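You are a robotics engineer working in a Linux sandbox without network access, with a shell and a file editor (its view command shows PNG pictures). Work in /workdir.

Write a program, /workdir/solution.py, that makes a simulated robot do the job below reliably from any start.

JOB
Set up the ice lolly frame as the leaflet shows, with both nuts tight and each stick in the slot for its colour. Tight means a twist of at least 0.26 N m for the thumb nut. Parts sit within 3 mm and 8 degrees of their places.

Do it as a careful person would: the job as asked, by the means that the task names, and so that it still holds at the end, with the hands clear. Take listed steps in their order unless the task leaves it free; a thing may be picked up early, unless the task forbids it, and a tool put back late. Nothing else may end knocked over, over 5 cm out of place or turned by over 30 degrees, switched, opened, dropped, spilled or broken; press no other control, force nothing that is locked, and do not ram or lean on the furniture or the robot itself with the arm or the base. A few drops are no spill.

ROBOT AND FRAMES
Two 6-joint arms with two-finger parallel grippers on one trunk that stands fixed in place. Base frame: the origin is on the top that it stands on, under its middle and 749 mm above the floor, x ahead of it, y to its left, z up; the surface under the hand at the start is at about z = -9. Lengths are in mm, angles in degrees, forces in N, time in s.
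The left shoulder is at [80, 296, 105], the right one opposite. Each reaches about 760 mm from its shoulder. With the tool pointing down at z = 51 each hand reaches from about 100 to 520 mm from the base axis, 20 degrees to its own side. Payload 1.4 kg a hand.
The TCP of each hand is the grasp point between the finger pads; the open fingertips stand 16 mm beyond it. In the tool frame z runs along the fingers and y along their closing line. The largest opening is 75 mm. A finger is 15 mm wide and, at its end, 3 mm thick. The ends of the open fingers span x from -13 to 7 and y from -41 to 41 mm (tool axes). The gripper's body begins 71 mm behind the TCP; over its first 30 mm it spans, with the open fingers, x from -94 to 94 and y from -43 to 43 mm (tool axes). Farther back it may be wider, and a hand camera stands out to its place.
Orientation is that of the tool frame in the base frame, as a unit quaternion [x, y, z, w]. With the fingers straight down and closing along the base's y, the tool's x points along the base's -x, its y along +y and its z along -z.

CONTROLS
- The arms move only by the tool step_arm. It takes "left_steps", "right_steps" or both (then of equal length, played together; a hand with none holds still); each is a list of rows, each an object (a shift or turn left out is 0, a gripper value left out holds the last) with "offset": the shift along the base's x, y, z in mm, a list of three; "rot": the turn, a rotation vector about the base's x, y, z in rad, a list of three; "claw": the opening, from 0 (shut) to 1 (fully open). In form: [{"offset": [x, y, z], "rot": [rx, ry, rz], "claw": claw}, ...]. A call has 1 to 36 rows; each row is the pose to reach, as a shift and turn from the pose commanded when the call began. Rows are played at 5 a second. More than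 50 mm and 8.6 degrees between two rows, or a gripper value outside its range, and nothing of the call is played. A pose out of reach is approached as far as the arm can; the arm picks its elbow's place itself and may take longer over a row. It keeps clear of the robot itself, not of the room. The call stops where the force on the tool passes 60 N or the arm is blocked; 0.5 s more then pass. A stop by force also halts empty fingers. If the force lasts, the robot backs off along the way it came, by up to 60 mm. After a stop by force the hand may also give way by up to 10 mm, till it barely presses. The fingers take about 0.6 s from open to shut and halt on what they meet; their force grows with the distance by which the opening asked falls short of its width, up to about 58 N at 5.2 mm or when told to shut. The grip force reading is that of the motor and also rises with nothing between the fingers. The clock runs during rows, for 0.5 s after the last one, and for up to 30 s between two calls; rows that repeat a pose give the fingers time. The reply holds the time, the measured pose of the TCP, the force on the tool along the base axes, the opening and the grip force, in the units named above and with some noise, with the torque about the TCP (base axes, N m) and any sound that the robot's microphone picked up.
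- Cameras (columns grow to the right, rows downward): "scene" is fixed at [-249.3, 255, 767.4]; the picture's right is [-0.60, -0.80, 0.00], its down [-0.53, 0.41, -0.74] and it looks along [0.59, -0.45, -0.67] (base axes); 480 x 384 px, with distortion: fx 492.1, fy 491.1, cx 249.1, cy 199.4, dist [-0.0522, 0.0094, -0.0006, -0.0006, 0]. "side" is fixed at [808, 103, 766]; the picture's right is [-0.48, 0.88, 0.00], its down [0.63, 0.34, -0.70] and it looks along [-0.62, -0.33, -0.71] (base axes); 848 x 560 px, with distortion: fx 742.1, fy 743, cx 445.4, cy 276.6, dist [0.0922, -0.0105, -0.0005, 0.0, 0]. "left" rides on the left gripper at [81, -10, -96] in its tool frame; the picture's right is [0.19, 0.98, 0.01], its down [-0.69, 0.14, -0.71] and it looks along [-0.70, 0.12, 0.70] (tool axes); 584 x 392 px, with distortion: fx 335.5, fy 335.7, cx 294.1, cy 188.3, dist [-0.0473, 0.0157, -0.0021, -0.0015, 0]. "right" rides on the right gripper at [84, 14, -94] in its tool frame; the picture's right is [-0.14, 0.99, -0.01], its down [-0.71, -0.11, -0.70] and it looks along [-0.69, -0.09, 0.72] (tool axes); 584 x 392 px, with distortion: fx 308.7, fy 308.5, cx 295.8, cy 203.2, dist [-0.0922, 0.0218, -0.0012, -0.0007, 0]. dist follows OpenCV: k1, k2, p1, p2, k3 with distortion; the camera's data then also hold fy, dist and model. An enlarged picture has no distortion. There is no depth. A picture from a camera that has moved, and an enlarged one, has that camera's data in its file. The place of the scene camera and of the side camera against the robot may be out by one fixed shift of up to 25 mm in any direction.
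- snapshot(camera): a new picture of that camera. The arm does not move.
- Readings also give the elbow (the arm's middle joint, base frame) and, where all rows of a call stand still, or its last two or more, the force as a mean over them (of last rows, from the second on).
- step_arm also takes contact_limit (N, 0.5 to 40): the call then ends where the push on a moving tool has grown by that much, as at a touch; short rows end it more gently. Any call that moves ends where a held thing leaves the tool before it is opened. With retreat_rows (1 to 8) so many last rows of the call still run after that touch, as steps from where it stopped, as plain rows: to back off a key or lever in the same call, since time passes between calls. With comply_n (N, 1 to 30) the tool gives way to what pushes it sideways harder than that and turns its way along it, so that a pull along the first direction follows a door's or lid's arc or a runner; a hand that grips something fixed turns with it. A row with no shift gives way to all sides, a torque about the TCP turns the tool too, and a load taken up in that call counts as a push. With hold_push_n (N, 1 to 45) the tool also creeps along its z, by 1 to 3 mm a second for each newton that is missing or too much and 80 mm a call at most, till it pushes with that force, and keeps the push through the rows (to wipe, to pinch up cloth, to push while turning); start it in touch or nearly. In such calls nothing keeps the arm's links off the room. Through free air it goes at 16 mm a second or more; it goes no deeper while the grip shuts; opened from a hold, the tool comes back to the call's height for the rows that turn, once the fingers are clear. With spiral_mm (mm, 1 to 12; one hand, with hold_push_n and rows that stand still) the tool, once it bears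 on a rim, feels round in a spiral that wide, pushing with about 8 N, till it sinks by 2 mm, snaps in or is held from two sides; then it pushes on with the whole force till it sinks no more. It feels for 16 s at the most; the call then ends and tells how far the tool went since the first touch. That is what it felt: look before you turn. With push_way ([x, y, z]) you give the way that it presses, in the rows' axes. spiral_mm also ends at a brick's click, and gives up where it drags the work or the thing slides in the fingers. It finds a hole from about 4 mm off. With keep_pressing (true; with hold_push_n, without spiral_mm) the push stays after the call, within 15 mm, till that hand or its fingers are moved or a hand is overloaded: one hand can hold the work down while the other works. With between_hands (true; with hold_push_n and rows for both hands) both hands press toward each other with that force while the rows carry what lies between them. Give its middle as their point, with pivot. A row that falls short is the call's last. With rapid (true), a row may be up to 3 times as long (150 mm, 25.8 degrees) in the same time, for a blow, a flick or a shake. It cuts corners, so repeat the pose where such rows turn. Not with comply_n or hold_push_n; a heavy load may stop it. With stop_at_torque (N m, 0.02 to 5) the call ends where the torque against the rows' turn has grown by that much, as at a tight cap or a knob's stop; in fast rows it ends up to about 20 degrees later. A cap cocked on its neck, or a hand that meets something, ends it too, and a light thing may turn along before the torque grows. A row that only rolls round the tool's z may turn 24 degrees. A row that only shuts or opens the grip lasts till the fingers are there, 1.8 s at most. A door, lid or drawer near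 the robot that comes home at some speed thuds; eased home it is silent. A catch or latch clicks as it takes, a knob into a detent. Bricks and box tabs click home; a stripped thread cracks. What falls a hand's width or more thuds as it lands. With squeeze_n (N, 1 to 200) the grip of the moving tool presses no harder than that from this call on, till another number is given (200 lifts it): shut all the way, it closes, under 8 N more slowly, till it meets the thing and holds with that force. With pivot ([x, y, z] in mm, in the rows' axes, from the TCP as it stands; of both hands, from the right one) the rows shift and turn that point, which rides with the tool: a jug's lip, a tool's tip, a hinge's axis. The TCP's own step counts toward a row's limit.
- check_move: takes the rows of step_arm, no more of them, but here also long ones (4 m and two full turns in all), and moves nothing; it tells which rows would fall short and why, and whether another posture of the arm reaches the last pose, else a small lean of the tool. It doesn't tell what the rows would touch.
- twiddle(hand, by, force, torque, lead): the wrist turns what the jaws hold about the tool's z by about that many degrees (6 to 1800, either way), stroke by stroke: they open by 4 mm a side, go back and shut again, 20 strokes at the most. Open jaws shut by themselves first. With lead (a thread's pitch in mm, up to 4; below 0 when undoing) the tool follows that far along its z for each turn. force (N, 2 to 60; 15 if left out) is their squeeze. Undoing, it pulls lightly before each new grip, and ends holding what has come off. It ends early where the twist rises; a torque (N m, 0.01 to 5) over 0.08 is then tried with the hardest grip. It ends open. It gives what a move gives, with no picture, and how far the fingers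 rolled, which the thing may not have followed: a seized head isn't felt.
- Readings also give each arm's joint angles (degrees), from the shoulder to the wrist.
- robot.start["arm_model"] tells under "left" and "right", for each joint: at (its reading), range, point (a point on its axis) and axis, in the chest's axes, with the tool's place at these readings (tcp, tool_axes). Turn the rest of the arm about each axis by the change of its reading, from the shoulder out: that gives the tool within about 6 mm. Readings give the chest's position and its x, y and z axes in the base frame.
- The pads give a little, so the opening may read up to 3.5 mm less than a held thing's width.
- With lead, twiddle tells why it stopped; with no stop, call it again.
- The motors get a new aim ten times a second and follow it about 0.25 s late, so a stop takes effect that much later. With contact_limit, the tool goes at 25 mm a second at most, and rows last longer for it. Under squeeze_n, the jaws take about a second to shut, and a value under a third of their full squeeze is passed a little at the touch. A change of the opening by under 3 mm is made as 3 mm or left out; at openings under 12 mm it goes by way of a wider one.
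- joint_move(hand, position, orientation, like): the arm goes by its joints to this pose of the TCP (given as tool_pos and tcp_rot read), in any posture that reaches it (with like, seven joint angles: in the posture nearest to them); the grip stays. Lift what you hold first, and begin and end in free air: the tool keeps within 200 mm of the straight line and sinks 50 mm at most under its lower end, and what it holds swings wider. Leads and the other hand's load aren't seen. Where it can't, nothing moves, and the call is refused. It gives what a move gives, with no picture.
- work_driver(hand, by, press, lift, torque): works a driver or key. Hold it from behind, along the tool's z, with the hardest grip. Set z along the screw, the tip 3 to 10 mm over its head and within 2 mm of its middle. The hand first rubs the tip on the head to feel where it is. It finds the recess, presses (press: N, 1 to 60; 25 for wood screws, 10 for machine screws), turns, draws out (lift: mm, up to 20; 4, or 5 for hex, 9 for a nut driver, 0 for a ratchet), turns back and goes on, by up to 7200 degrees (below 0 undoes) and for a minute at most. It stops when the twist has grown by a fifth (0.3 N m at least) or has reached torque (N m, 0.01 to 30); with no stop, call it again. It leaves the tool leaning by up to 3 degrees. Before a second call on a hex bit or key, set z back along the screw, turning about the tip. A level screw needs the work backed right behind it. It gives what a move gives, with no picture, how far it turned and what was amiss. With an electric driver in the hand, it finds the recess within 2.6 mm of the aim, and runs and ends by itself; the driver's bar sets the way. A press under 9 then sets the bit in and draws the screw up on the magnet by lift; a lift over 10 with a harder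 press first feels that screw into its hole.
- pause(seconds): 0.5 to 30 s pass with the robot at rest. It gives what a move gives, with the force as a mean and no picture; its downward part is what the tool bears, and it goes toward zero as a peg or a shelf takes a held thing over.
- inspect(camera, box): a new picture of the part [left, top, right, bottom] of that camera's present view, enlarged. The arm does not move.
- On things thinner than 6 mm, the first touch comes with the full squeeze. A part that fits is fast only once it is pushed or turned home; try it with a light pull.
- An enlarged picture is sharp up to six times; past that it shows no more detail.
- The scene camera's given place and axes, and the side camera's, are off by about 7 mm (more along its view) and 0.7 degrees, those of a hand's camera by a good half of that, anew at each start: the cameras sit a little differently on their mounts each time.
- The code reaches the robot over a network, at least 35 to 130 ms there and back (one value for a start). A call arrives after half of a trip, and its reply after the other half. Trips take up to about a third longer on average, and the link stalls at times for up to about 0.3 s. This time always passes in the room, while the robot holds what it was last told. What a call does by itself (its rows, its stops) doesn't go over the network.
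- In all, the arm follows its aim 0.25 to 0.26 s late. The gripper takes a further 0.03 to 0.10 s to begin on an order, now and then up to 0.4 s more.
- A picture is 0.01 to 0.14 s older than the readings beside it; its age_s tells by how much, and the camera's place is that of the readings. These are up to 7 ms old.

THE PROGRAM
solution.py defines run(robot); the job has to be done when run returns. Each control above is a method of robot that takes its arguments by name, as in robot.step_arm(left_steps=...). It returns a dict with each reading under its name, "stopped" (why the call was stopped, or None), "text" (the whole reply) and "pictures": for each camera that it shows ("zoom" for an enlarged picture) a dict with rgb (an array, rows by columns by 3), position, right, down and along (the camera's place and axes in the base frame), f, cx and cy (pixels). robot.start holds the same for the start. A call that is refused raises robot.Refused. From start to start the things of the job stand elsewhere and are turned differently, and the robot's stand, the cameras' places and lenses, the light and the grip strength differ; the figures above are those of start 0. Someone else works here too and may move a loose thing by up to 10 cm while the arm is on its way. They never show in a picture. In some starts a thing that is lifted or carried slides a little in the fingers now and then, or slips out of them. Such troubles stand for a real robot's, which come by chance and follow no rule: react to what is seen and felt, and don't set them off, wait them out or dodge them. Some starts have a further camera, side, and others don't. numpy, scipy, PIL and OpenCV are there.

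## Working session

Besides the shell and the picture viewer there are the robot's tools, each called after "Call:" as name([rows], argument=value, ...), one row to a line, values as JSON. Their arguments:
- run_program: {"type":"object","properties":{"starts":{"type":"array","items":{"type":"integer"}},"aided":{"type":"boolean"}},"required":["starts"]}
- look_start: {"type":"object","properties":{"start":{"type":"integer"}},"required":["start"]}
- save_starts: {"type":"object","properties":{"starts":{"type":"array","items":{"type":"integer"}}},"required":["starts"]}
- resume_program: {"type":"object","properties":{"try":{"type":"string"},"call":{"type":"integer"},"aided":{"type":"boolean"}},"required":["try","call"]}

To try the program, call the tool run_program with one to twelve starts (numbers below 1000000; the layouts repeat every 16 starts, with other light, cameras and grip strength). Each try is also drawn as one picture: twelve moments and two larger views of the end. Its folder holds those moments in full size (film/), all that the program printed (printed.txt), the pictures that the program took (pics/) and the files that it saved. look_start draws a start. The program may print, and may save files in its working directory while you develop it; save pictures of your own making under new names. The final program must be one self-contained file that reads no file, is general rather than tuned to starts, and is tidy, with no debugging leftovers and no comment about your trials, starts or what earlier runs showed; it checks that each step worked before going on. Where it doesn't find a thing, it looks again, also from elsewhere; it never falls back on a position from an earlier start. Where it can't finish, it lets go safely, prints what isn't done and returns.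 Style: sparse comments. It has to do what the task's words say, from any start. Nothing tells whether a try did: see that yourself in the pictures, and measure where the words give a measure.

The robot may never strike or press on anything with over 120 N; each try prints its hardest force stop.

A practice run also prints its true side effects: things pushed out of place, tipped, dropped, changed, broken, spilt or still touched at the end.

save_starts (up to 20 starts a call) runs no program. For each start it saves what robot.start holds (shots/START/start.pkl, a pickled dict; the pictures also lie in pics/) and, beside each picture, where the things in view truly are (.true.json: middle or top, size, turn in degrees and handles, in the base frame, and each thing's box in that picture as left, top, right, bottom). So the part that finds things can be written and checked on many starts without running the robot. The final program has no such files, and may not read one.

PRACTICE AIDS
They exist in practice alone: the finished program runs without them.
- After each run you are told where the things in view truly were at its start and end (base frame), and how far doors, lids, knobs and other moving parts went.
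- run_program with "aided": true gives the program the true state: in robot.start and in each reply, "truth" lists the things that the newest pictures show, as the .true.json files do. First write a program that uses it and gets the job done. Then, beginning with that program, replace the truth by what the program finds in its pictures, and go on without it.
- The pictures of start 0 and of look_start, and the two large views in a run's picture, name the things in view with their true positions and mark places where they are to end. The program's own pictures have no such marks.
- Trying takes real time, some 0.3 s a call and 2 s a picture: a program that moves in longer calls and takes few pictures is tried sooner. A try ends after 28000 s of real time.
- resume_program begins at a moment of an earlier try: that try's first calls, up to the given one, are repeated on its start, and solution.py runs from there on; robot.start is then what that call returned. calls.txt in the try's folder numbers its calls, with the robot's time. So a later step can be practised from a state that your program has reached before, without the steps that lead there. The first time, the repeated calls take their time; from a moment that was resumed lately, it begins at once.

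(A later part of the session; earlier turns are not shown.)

Call:
run_program(starts=[0,1,3,4,5,6,7,8,11,12,13,15], aided=true)

```text
start 0: the program ran to its end; ended at 1705 s after 1013 calls; force stops 0; side effects: none; picture: runs/018_start0/film.png
truly, at the start (base frame, mm): mould stand middle [349.0, -218.0, 46.0], turned -89.0 degrees; mould rack middle [203.0, -227.0, -4.0], turned -84.0 degrees; slotted cover middle [434.0, -215.0, -4.0], turned -90.0 degrees; lolly mould middle [214.0, -19.0, 28.0], turned -81.0 degrees; green stick middle [303.0, -448.0, 45.0], turned -87.0 degrees; lolly mould middle [349.0, 108.0, 28.0], turned -114.0 degrees; yellow stick middle [368.0, -445.0, 45.0], turned -87.0 degrees; lolly mould middle [285.0, -28.0, 28.0], turned -116.0 degrees; red stick middle [237.0, -452.0, 45.0], turned -87.0 degrees; lolly mould middle [205.0, 52.0, 28.0], turned -73.0 degrees; red stick middle [270.0, -450.0, 45.0], turned -87.0 degrees; lolly mould middle [444.0, -14.0, 28.0], turned -90.0 degrees; yellow stick middle [401.0, -443.0, 45.0], turned -87.0 degrees; lolly mould middle [394.0, 45.0, 28.0], turned -108.0 degrees; green stick middle [335.0, -446.0, 45.0], turned -87.0 degrees; thumb nut middle [378.0, -523.0, -1.0], turned -75.0 degrees
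truly, at the end (base frame, mm): mould stand middle [348.0, -218.0, 46.0], turned -89.0 degrees; mould rack middle [347.0, -218.0, 58.0], turned 91.0 degrees; slotted cover middle [348.0, -217.0, 84.0], turned 91.0 degrees; lolly mould middle [349.0, -320.0, 42.0], turned -123.0 degrees; green stick middle [347.0, -116.0, 77.0], turned -89.0 degrees; lolly mould middle [345.0, -117.0, 42.0], turned -120.0 degrees; yellow stick middle [349.0, -278.0, 77.0], turned -89.0 degrees; lolly mould middle [347.0, -279.0, 42.0], turned -149.0 degrees; red stick middle [348.0, -238.0, 77.0], turned -89.0 degrees; lolly mould middle [346.0, -239.0, 42.0], turned -86.0 degrees; red stick middle [347.0, -197.0, 77.0], turned -90.0 degrees; lolly mould middle [346.0, -158.0, 42.0], turned -58.0 degrees; yellow stick middle [347.0, -156.0, 77.0], turned -89.0 degrees; lolly mould middle [346.0, -198.0, 42.0], turned -93.0 degrees; green stick middle [348.0, -318.0, 77.0], turned -89.0 degrees; thumb nut middle [350.0, -356.0, 97.0], turned -65.0 degrees
The frame is set up.

start 1: the program ran to its end; ended at 1185 s after 710 calls; force stops 0; side effects: none; picture: runs/018_start1/film.png
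truly, at the start (base frame, mm): mould stand middle [336.0, -172.0, 51.0], turned -87.0 degrees; mould rack middle [199.0, -177.0, 0.0], turned -99.0 degrees; slotted cover middle [438.0, -169.0, 0.0], turned -88.0 degrees; lolly mould middle [181.0, 10.0, 33.0], turned -83.0 degrees; red stick middle [253.0, -411.0, 50.0], turned -85.0 degrees; lolly mould middle [100.0, 53.0, 33.0], turned -74.0 degrees; green stick middle [319.0, -406.0, 50.0], turned -85.0 degrees; lolly mould middle [264.0, 21.0, 33.0], turned -97.0 degrees; yellow stick middle [384.0, -400.0, 50.0], turned -85.0 degrees; lolly mould middle [180.0, 79.0, 33.0], turned -94.0 degrees; yellow stick middle [417.0, -398.0, 50.0], turned -85.0 degrees; lolly mould middle [341.0, 31.0, 33.0], turned -77.0 degrees; green stick middle [351.0, -403.0, 50.0], turned -85.0 degrees; lolly mould middle [423.0, 36.0, 33.0], turned -58.0 degrees; red stick middle [286.0, -409.0, 50.0], turned -85.0 degrees; thumb nut middle [108.0, -467.0, 3.0], turned -92.0 degrees
truly, at the end (base frame, mm): mould stand middle [333.0, -170.0, 51.0], turned -91.0 degrees; mould rack middle [332.0, -171.0, 62.0], turned 89.0 degrees; slotted cover middle [333.0, -171.0, 88.0], turned -91.0 degrees; lolly mould middle [330.0, -272.0, 46.0], turned -121.0 degrees; red stick middle [334.0, -68.0, 81.0], turned -91.0 degrees; lolly mould middle [331.0, -232.0, 46.0], turned -92.0 degrees; green stick middle [334.0, -109.0, 81.0], turned -91.0 degrees; lolly mould middle [331.0, -191.0, 46.0], turned -138.0 degrees; yellow stick middle [333.0, -190.0, 81.0], turned -91.0 degrees; lolly mould middle [332.0, -151.0, 46.0], turned -116.0 degrees; yellow stick middle [333.0, -150.0, 81.0], turned -91.0 degrees; lolly mould middle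 [333.0, -111.0, 46.0], turned -110.0 degrees; green stick middle [331.0, -232.0, 81.0], turned -91.0 degrees; lolly mould middle [334.0, -70.0, 46.0], turned -73.0 degrees; red stick middle [330.0, -272.0, 81.0], turned -91.0 degrees; thumb nut middle [336.0, -32.0, 101.0], turned -93.0 degrees
The frame is set up.

start 3: the program ran to its end; ended at 530 s after 338 calls; force stops 0; side effects: none; picture: runs/018_start3/film.png
truly, at the start (base frame, mm): mould stand middle [353.0, 108.0, 48.0], turned -106.0 degrees; mould rack middle [227.0, 152.0, -2.0], turned -110.0 degrees; slotted cover middle [446.0, 101.0, -2.0], turned -102.0 degrees; lolly mould middle [246.0, 366.0, 30.0], turned -114.0 degrees; red stick middle [194.0, -61.0, 46.0], turned -104.0 degrees; lolly mould middle [163.0, 368.0, 30.0], turned -127.0 degrees; green stick middle [257.0, -77.0, 46.0], turned -104.0 degrees; lolly mould middle [499.0, 304.0, 30.0], turned -112.0 degrees; yellow stick middle [320.0, -92.0, 46.0], turned -104.0 degrees; lolly mould middle [353.0, 335.0, 30.0], turned -74.0 degrees; yellow stick middle [351.0, -100.0, 46.0], turned -104.0 degrees; lolly mould middle [425.0, 300.0, 30.0], turned -117.0 degrees; green stick middle [288.0, -85.0, 46.0], turned -104.0 degrees; lolly mould middle [414.0, 388.0, 30.0], turned -83.0 degrees; red stick middle [226.0, -69.0, 46.0], turned -104.0 degrees; thumb nut middle [94.0, -75.0, 1.0], turned -116.0 degrees
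truly, at the end (base frame, mm): mould stand middle [353.0, 108.0, 48.0], turned -106.0 degrees; mould rack middle [353.0, 109.0, 59.0], turned 74.0 degrees; slotted cover middle [458.0, 57.0, -2.0], turned -102.0 degrees; lolly mould middle [326.0, 13.0, 43.0], turned 137.0 degrees; red stick middle [194.0, -61.0, 46.0], turned -104.0 degrees; lolly mould middle [337.0, 52.0, 43.0], turned 89.0 degrees; green stick middle [257.0, -77.0, 46.0], turned -104.0 degrees; lolly mould middle [380.0, 205.0, 43.0], turned 176.0 degrees; yellow stick middle [320.0, -92.0, 46.0], turned -104.0 degrees; lolly mould middle [348.0, 90.0, 43.0], turned -151.0 degrees; yellow stick middle [351.0, -100.0, 46.0], turned -104.0 degrees; lolly mould middle [369.0, 166.0, 43.0], turned 133.0 degrees; green stick middle [288.0, -85.0, 46.0], turned -104.0 degrees; lolly mould middle [359.0, 129.0, 43.0], turned -169.0 degrees; red stick middle [226.0, -69.0, 46.0], turned -104.0 degrees; thumb nut middle [94.0, -75.0, 1.0], turned -116.0 degrees
Stopped: the cover cannot be taken up where it lies. Not done: cover (1), nut (2), tightening of the nuts (1), stick (6).

start 4: the program ran to its end; ended at 1242 s after 728 calls; force stops 0; side effects: none; picture: runs/018_start4/film.png
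truly, at the start (base frame, mm): mould stand middle [286.0, -254.0, 53.0], turned -101.0 degrees; mould rack middle [182.0, -247.0, 3.0], turned -111.0 degrees; slotted cover middle [367.0, -284.0, 3.0], turned -100.0 degrees; lolly mould middle [135.0, -48.0, 35.0], turned -112.0 degrees; red stick middle [122.0, -442.0, 52.0], turned -100.0 degrees; lolly mould middle [160.0, 26.0, 35.0], turned -100.0 degrees; yellow stick middle [251.0, -464.0, 52.0], turned -100.0 degrees; lolly mould middle [230.0, -47.0, 35.0], turned -126.0 degrees; green stick middle [187.0, -453.0, 52.0], turned -100.0 degrees; lolly mould middle [255.0, 28.0, 35.0], turned -136.0 degrees; green stick middle [219.0, -459.0, 52.0], turned -100.0 degrees; lolly mould middle [410.0, -59.0, 35.0], turned -131.0 degrees; yellow stick middle [284.0, -470.0, 52.0], turned -100.0 degrees; lolly mould middle [328.0, -1.0, 35.0], turned -92.0 degrees; red stick middle [154.0, -447.0, 52.0], turned -100.0 degrees; thumb nut middle [33.0, -515.0, 6.0], turned -102.0 degrees
truly, at the end (base frame, mm): mould stand middle [284.0, -257.0, 53.0], turned -114.0 degrees; mould rack middle [283.0, -257.0, 65.0], turned -114.0 degrees; slotted cover middle [284.0, -257.0, 91.0], turned 66.0 degrees; lolly mould middle [242.0, -350.0, 49.0], turned -160.0 degrees; red stick middle [243.0, -349.0, 84.0], turned -115.0 degrees; lolly mould middle [274.0, -275.0, 49.0], turned -145.0 degrees; yellow stick middle [260.0, -312.0, 84.0], turned -114.0 degrees; lolly mould middle [258.0, -312.0, 49.0], turned -156.0 degrees; green stick middle [293.0, -238.0, 84.0], turned -113.0 degrees; lolly mould middle [291.0, -239.0, 49.0], turned -170.0 degrees; green stick middle [275.0, -275.0, 84.0], turned -114.0 degrees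; lolly mould middle [325.0, -165.0, 49.0], turned -168.0 degrees; yellow stick middle [309.0, -201.0, 84.0], turned -114.0 degrees; lolly mould middle [308.0, -202.0, 49.0], turned -118.0 degrees; red stick middle [326.0, -165.0, 84.0], turned -114.0 degrees; thumb nut middle [341.0, -131.0, 103.0], turned -19.0 degrees
The frame is set up.

start 5: the program ran to its end; ended at 59 s after 30 calls; force stops 0; side effects: none; picture: runs/018_start5/film.png
truly, at the start (base frame, mm): mould stand middle [307.0, -234.0, 50.0], turned -93.0 degrees; mould rack middle [198.0, -228.0, -2.0], turned -82.0 degrees; slotted cover middle [420.0, -188.0, -2.0], turned -91.0 degrees; lolly mould middle [207.0, -26.0, 31.0], turned -92.0 degrees; red stick middle [222.0, -444.0, 49.0], turned -90.0 degrees; lolly mould middle [323.0, 113.0, 31.0], turned -101.0 degrees; green stick middle [291.0, -444.0, 49.0], turned -90.0 degrees; lolly mould middle [267.0, -18.0, 31.0], turned -71.0 degrees; yellow stick middle [358.0, -443.0, 49.0], turned -90.0 degrees; lolly mould middle [186.0, 58.0, 31.0], turned -93.0 degrees; yellow stick middle [394.0, -443.0, 49.0], turned -90.0 degrees; lolly mould middle [333.0, -21.0, 31.0], turned -90.0 degrees; green stick middle [325.0, -443.0, 49.0], turned -90.0 degrees; lolly mould middle [460.0, 58.0, 31.0], turned -72.0 degrees; red stick middle [254.0, -444.0, 49.0], turned -90.0 degrees; thumb nut middle [232.0, -565.0, 1.0], turned -92.0 degrees
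truly, at the end (base frame, mm): mould stand middle [307.0, -234.0, 50.0], turned -93.0 degrees; mould rack middle [198.0, -228.0, -2.0], turned -82.0 degrees; slotted cover middle [420.0, -188.0, -2.0], turned -91.0 degrees; lolly mould middle [207.0, -26.0, 31.0], turned -92.0 degrees; red stick middle [222.0, -444.0, 49.0], turned -90.0 degrees; lolly mould middle [323.0, 113.0, 31.0], turned -101.0 degrees; green stick middle [291.0, -444.0, 49.0], turned -90.0 degrees; lolly mould middle [267.0, -18.0, 31.0], turned -71.0 degrees; yellow stick middle [358.0, -443.0, 49.0], turned -90.0 degrees; lolly mould middle [186.0, 58.0, 31.0], turned -93.0 degrees; yellow stick middle [394.0, -443.0, 49.0], turned -90.0 degrees; lolly mould middle [333.0, -21.0, 31.0], turned -90.0 degrees; green stick middle [325.0, -443.0, 49.0], turned -90.0 degrees; lolly mould middle [460.0, 58.0, 31.0], turned -72.0 degrees; red stick middle [254.0, -444.0, 49.0], turned -90.0 degrees; thumb nut middle [232.0, -565.0, 1.0], turned -92.0 degrees
Stopped: the right arm could not be calibrated. Not done: rack (1), mould (6), cover (1), nut (2), tightening of the nuts (1), stick (6).

start 6: the program did not end by itself; ended at 98 s after 42 calls; force stops 0; side effects: none; picture: runs/018_start6/film.png
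truly, at the start (base frame, mm): mould stand middle [315.0, -207.0, 53.0], turned -87.0 degrees; mould rack middle [209.0, -203.0, -1.0], turned -94.0 degrees; slotted cover middle [401.0, -211.0, -1.0], turned -91.0 degrees; lolly mould middle [120.0, -33.0, 33.0], turned -109.0 degrees; yellow stick middle [317.0, -425.0, 51.0], turned -93.0 degrees; lolly mould middle [113.0, 37.0, 33.0], turned -120.0 degrees; green stick middle [248.0, -421.0, 51.0], turned -93.0 degrees; lolly mould middle [251.0, -1.0, 33.0], turned -112.0 degrees; red stick middle [178.0, -418.0, 51.0], turned -93.0 degrees; lolly mould middle [234.0, 68.0, 33.0], turned -103.0 degrees; red stick middle [213.0, -420.0, 51.0], turned -93.0 degrees; lolly mould middle [400.0, 26.0, 33.0], turned -101.0 degrees; green stick middle [282.0, -423.0, 51.0], turned -93.0 degrees; lolly mould middle [318.0, 102.0, 33.0], turned -115.0 degrees; yellow stick middle [352.0, -427.0, 51.0], turned -93.0 degrees; thumb nut middle [116.0, -485.0, 2.0], turned -80.0 degrees
truly, at the end (base frame, mm): mould stand middle [315.0, -207.0, 53.0], turned -87.0 degrees; mould rack middle [209.0, -203.0, -1.0], turned -94.0 degrees; slotted cover middle [401.0, -211.0, -1.0], turned -91.0 degrees; lolly mould middle [120.0, -33.0, 33.0], turned -109.0 degrees; yellow stick middle [317.0, -425.0, 51.0], turned -93.0 degrees; lolly mould middle [113.0, 37.0, 33.0], turned -120.0 degrees; green stick middle [248.0, -421.0, 51.0], turned -93.0 degrees; lolly mould middle [251.0, -1.0, 33.0], turned -112.0 degrees; red stick middle [178.0, -418.0, 51.0], turned -93.0 degrees; lolly mould middle [234.0, 68.0, 33.0], turned -103.0 degrees; red stick middle [213.0, -420.0, 51.0], turned -93.0 degrees; lolly mould middle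 [400.0, 26.0, 33.0], turned -101.0 degrees; green stick middle [282.0, -423.0, 51.0], turned -93.0 degrees; lolly mould middle [318.0, 102.0, 33.0], turned -115.0 degrees; yellow stick middle [352.0, -427.0, 51.0], turned -93.0 degrees; thumb nut middle [116.0, -485.0, 2.0], turned -80.0 degrees

start 7: the program ran to its end; ended at 1257 s after 708 calls; force stops 0; side effects: none; picture: runs/018_start7/film.png
truly, at the start (base frame, mm): mould stand middle [356.0, -208.0, 54.0], turned -87.0 degrees; mould rack middle [223.0, -219.0, -1.0], turned -89.0 degrees; slotted cover middle [448.0, -129.0, -1.0], turned -84.0 degrees; lolly mould middle [217.0, 0.0, 34.0], turned -80.0 degrees; red stick middle [260.0, -430.0, 53.0], turned -84.0 degrees; lolly mould middle [292.0, 138.0, 34.0], turned -103.0 degrees; green stick middle [332.0, -422.0, 53.0], turned -84.0 degrees; lolly mould middle [296.0, 6.0, 34.0], turned -90.0 degrees; yellow stick middle [404.0, -414.0, 53.0], turned -84.0 degrees; lolly mould middle [271.0, 64.0, 34.0], turned -81.0 degrees; yellow stick middle [440.0, -411.0, 53.0], turned -84.0 degrees; lolly mould middle [360.0, 4.0, 34.0], turned -80.0 degrees; green stick middle [368.0, -418.0, 53.0], turned -84.0 degrees; lolly mould middle [332.0, 74.0, 34.0], turned -98.0 degrees; red stick middle [296.0, -426.0, 53.0], turned -84.0 degrees; thumb nut middle [270.0, -540.0, 2.0], turned -84.0 degrees
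truly, at the end (base frame, mm): mould stand middle [354.0, -206.0, 54.0], turned -89.0 degrees; mould rack middle [353.0, -207.0, 67.0], turned -89.0 degrees; slotted cover middle [354.0, -207.0, 95.0], turned -89.0 degrees; lolly mould middle [356.0, -319.0, 49.0], turned -166.0 degrees; red stick middle [352.0, -95.0, 88.0], turned -88.0 degrees; lolly mould middle [351.0, -96.0, 49.0], turned -112.0 degrees; green stick middle [352.0, -140.0, 88.0], turned -87.0 degrees; lolly mould middle [354.0, -274.0, 49.0], turned -128.0 degrees; yellow stick middle [354.0, -229.0, 88.0], turned -87.0 degrees; lolly mould middle [353.0, -230.0, 49.0], turned -74.0 degrees; yellow stick middle [353.0, -185.0, 88.0], turned -87.0 degrees; lolly mould middle [352.0, -185.0, 49.0], turned -114.0 degrees; green stick middle [355.0, -273.0, 88.0], turned -87.0 degrees; lolly mould middle [351.0, -141.0, 49.0], turned -86.0 degrees; red stick middle [356.0, -317.0, 88.0], turned -87.0 degrees; thumb nut middle [351.0, -55.0, 109.0], turned 112.0 degrees
The frame is set up.

start 8: the program ran to its end; ended at 1245 s after 711 calls; force stops 0; side effects: none; picture: runs/018_start8/film.png
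truly, at the start (base frame, mm): mould stand middle [318.0, -206.0, 49.0], turned -89.0 degrees; mould rack middle [205.0, -213.0, -4.0], turned -82.0 degrees; slotted cover middle [438.0, -159.0, -4.0], turned -85.0 degrees; lolly mould middle [202.0, -14.0, 30.0], turned -92.0 degrees; red stick middle [282.0, -431.0, 48.0], turned -81.0 degrees; lolly mould middle [103.0, -10.0, 30.0], turned -84.0 degrees; green stick middle [350.0, -420.0, 48.0], turned -81.0 degrees; lolly mould middle [272.0, 4.0, 30.0], turned -83.0 degrees; yellow stick middle [419.0, -410.0, 48.0], turned -81.0 degrees; lolly mould middle [206.0, 63.0, 30.0], turned -94.0 degrees; yellow stick middle [453.0, -405.0, 48.0], turned -81.0 degrees; lolly mould middle [348.0, -6.0, 30.0], turned -87.0 degrees; green stick middle [385.0, -415.0, 48.0], turned -81.0 degrees; lolly mould middle [291.0, 84.0, 30.0], turned -72.0 degrees; red stick middle [316.0, -426.0, 48.0], turned -81.0 degrees; thumb nut middle [244.0, -513.0, -1.0], turned -95.0 degrees
truly, at the end (base frame, mm): mould stand middle [318.0, -206.0, 49.0], turned -89.0 degrees; mould rack middle [317.0, -205.0, 61.0], turned -89.0 degrees; slotted cover middle [318.0, -205.0, 89.0], turned -89.0 degrees; lolly mould middle [319.0, -312.0, 44.0], turned -134.0 degrees; red stick middle [316.0, -98.0, 82.0], turned -88.0 degrees; lolly mould middle [318.0, -269.0, 44.0], turned -118.0 degrees; green stick middle [317.0, -141.0, 82.0], turned -89.0 degrees; lolly mould middle [317.0, -226.0, 44.0], turned -122.0 degrees; yellow stick middle [319.0, -226.0, 82.0], turned -88.0 degrees; lolly mould middle [316.0, -184.0, 44.0], turned -104.0 degrees; yellow stick middle [318.0, -185.0, 82.0], turned -89.0 degrees; lolly mould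 middle [316.0, -140.0, 44.0], turned -111.0 degrees; green stick middle [319.0, -269.0, 82.0], turned -89.0 degrees; lolly mould middle [315.0, -98.0, 44.0], turned -76.0 degrees; red stick middle [320.0, -312.0, 82.0], turned -89.0 degrees; thumb nut middle [315.0, -60.0, 102.0], turned 151.0 degrees
The frame is set up.

start 11: the program ran to its end; ended at 1123 s after 696 calls; force stops 0; side effects: none; picture: runs/018_start11/film.png
truly, at the start (base frame, mm): mould stand middle [329.0, -212.0, 44.0], turned -92.0 degrees; mould rack middle [188.0, -213.0, -5.0], turned -106.0 degrees; slotted cover middle [422.0, -223.0, -5.0], turned -92.0 degrees; lolly mould middle [82.0, -135.0, 26.0], turned -84.0 degrees; red stick middle [70.0, -438.0, 43.0], turned -93.0 degrees; lolly mould middle [163.0, 21.0, 26.0], turned -108.0 degrees; green stick middle [136.0, -442.0, 43.0], turned -93.0 degrees; lolly mould middle [267.0, -24.0, 26.0], turned -114.0 degrees; yellow stick middle [197.0, -446.0, 43.0], turned -93.0 degrees; lolly mould middle [296.0, 61.0, 26.0], turned -89.0 degrees; yellow stick middle [229.0, -447.0, 43.0], turned -93.0 degrees; lolly mould middle [351.0, -20.0, 26.0], turned -100.0 degrees; green stick middle [165.0, -444.0, 43.0], turned -93.0 degrees; lolly mould middle [415.0, -32.0, 26.0], turned -78.0 degrees; red stick middle [102.0, -440.0, 43.0], turned -93.0 degrees; thumb nut middle [165.0, -515.0, -2.0], turned -129.0 degrees
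truly, at the end (base frame, mm): mould stand middle [330.0, -211.0, 44.0], turned -110.0 degrees; mould rack middle [329.0, -211.0, 55.0], turned 70.0 degrees; slotted cover middle [330.0, -210.0, 80.0], turned 70.0 degrees; lolly mould middle [296.0, -303.0, 39.0], turned -115.0 degrees; red stick middle [296.0, -302.0, 73.0], turned -110.0 degrees; lolly mould middle [309.0, -266.0, 39.0], turned -155.0 degrees; green stick middle [310.0, -265.0, 73.0], turned -109.0 degrees; lolly mould middle [322.0, -230.0, 39.0], turned -171.0 degrees; yellow stick middle [323.0, -228.0, 73.0], turned -107.0 degrees; lolly mould middle [348.0, -155.0, 39.0], turned -118.0 degrees; yellow stick middle [336.0, -192.0, 73.0], turned -108.0 degrees; lolly mould middle [335.0, -193.0, 39.0], turned -147.0 degrees; green stick middle [350.0, -155.0, 73.0], turned -107.0 degrees; lolly mould middle [363.0, -118.0, 39.0], turned -62.0 degrees; red stick middle [363.0, -118.0, 73.0], turned -108.0 degrees; thumb nut middle [375.0, -85.0, 92.0], turned 65.0 degrees
The frame is set up.

start 12: the program ran to its end; ended at 1183 s after 675 calls; force stops 0; side effects: none; picture: runs/018_start12/film.png
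truly, at the start (base frame, mm): mould stand middle [289.0, -250.0, 60.0], turned -98.0 degrees; mould rack middle [204.0, -243.0, 4.0], turned -96.0 degrees; slotted cover middle [393.0, -261.0, 4.0], turned -96.0 degrees; lolly mould middle [156.0, -73.0, 40.0], turned -83.0 degrees; red stick middle [108.0, -449.0, 59.0], turned -98.0 degrees; lolly mould middle [126.0, 31.0, 40.0], turned -94.0 degrees; green stick middle [181.0, -460.0, 59.0], turned -98.0 degrees; lolly mould middle [258.0, -36.0, 40.0], turned -101.0 degrees; yellow stick middle [253.0, -470.0, 59.0], turned -98.0 degrees; lolly mould middle [192.0, 18.0, 40.0], turned -131.0 degrees; yellow stick middle [290.0, -476.0, 59.0], turned -98.0 degrees; lolly mould middle [329.0, -39.0, 40.0], turned -102.0 degrees; green stick middle [217.0, -465.0, 59.0], turned -98.0 degrees; lolly mould middle [325.0, 76.0, 40.0], turned -124.0 degrees; red stick middle [145.0, -455.0, 59.0], turned -98.0 degrees; thumb nut middle [132.0, -547.0, 7.0], turned -127.0 degrees
truly, at the end (base frame, mm): mould stand middle [289.0, -250.0, 60.0], turned -98.0 degrees; mould rack middle [288.0, -250.0, 73.0], turned -98.0 degrees; slotted cover middle [288.0, -250.0, 102.0], turned 82.0 degrees; lolly mould middle [273.0, -362.0, 55.0], turned 165.0 degrees; red stick middle [272.0, -361.0, 94.0], turned -98.0 degrees; lolly mould middle [290.0, -228.0, 55.0], turned -127.0 degrees; green stick middle [298.0, -184.0, 94.0], turned -98.0 degrees; lolly mould middle [279.0, -317.0, 55.0], turned -144.0 degrees; yellow stick middle [285.0, -272.0, 94.0], turned -98.0 degrees; lolly mould middle [285.0, -273.0, 55.0], turned -106.0 degrees; yellow stick middle [291.0, -227.0, 94.0], turned -98.0 degrees; lolly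 mould middle [297.0, -183.0, 55.0], turned -125.0 degrees; green stick middle [279.0, -317.0, 94.0], turned -98.0 degrees; lolly mould middle [304.0, -139.0, 55.0], turned -136.0 degrees; red stick middle [305.0, -139.0, 94.0], turned -98.0 degrees; thumb nut middle [310.0, -97.0, 116.0], turned -164.0 degrees
The frame is set up.

start 13: the program did not end by itself; ended at 98 s after 43 calls; force stops 0; side effects: none; picture: runs/018_start13/film.png
truly, at the start (base frame, mm): mould stand middle [290.0, -187.0, 54.0], turned -91.0 degrees; mould rack middle [195.0, -186.0, -1.0], turned -91.0 degrees; slotted cover middle [391.0, -186.0, -1.0], turned -92.0 degrees; lolly mould middle [68.0, -90.0, 34.0], turned -63.0 degrees; red stick middle [172.0, -398.0, 52.0], turned -95.0 degrees; lolly mould middle [110.0, -20.0, 34.0], turned -93.0 degrees; yellow stick middle [315.0, -410.0, 52.0], turned -95.0 degrees; lolly mould middle [388.0, 22.0, 34.0], turned -86.0 degrees; green stick middle [243.0, -404.0, 52.0], turned -95.0 degrees; lolly mould middle [231.0, 134.0, 34.0], turned -111.0 degrees; green stick middle [279.0, -407.0, 52.0], turned -95.0 degrees; lolly mould middle [297.0, 27.0, 34.0], turned -80.0 degrees; yellow stick middle [351.0, -414.0, 52.0], turned -95.0 degrees; lolly mould middle [215.0, 57.0, 34.0], turned -126.0 degrees; red stick middle [207.0, -401.0, 52.0], turned -95.0 degrees; thumb nut middle [148.0, -474.0, 2.0], turned -115.0 degrees
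truly, at the end (base frame, mm): mould stand middle [290.0, -187.0, 54.0], turned -91.0 degrees; mould rack middle [195.0, -186.0, -1.0], turned -91.0 degrees; slotted cover middle [391.0, -186.0, -1.0], turned -92.0 degrees; lolly mould middle [68.0, -90.0, 34.0], turned -63.0 degrees; red stick middle [172.0, -398.0, 52.0], turned -95.0 degrees; lolly mould middle [110.0, -20.0, 34.0], turned -93.0 degrees; yellow stick middle [315.0, -410.0, 52.0], turned -95.0 degrees; lolly mould middle [388.0, 22.0, 34.0], turned -86.0 degrees; green stick middle [243.0, -404.0, 52.0], turned -95.0 degrees; lolly mould middle [231.0, 134.0, 34.0], turned -111.0 degrees; green stick middle [279.0, -407.0, 52.0], turned -95.0 degrees; lolly mould middle [297.0, 27.0, 34.0], turned -80.0 degrees; yellow stick middle [351.0, -414.0, 52.0], turned -95.0 degrees; lolly mould middle [215.0, 57.0, 34.0], turned -126.0 degrees; red stick middle [207.0, -401.0, 52.0], turned -95.0 degrees; thumb nut middle [148.0, -474.0, 2.0], turned -115.0 degrees

start 15: the program ran to its end; ended at 593 s after 356 calls; force stops 0; side effects: lolly guide was dropped, not set down; picture: runs/018_start15/film.png
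truly, at the start (base frame, mm): mould stand middle [321.0, 146.0, 54.0], turned -97.0 degrees; mould rack middle [201.0, 157.0, -2.0], turned -99.0 degrees; slotted cover middle [425.0, 136.0, -2.0], turned -97.0 degrees; lolly mould middle [230.0, 366.0, 34.0], turned -80.0 degrees; green stick middle [269.0, -65.0, 52.0], turned -96.0 degrees; lolly mould middle [189.0, 463.0, 34.0], turned -101.0 degrees; yellow stick middle [342.0, -73.0, 52.0], turned -96.0 degrees; lolly mould middle [291.0, 357.0, 34.0], turned -95.0 degrees; red stick middle [197.0, -57.0, 52.0], turned -96.0 degrees; lolly mould middle [322.0, 458.0, 34.0], turned -92.0 degrees; red stick middle [233.0, -61.0, 52.0], turned -96.0 degrees; lolly mould middle [430.0, 346.0, 34.0], turned -110.0 degrees; yellow stick middle [378.0, -77.0, 52.0], turned -96.0 degrees; lolly mould middle [367.0, 384.0, 34.0], turned -97.0 degrees; green stick middle [306.0, -69.0, 52.0], turned -96.0 degrees; thumb nut middle [148.0, -116.0, 1.0], turned -101.0 degrees
truly, at the end (base frame, mm): 
Stopped: the cover cannot be taken up where it lies. Not done: cover (1), nut (2), tightening of the nuts (1), stick (6).
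```

```bash
cd /workdir; wc -l src/*.py tools/*.py; ls runs | tail -20
```

```text
   262 src/a_geom.py
   171 src/b_arm.py
   351 src/c_vision.py
   124 src/d_motion.py
   257 src/e_survey.py
   362 src/f_hand.py
   178 src/g_job.py
    10 tools/calls.py
   132 tools/dev.py
     6 tools/ed.py
     9 tools/env.py
    28 tools/feas.py
    18 tools/lay.py
    12 tools/mont.py
    35 tools/replay.py
    17 tools/show.py
  1972 total
010_start2
011_start2
012_start2
013_start2
014_start2
015_start2
016_start2
017_start2
018_start0
018_start1
018_start11
018_start12
018_start13
018_start15
018_start3
018_start4
018_start5
018_start6
018_start7
018_start8
```

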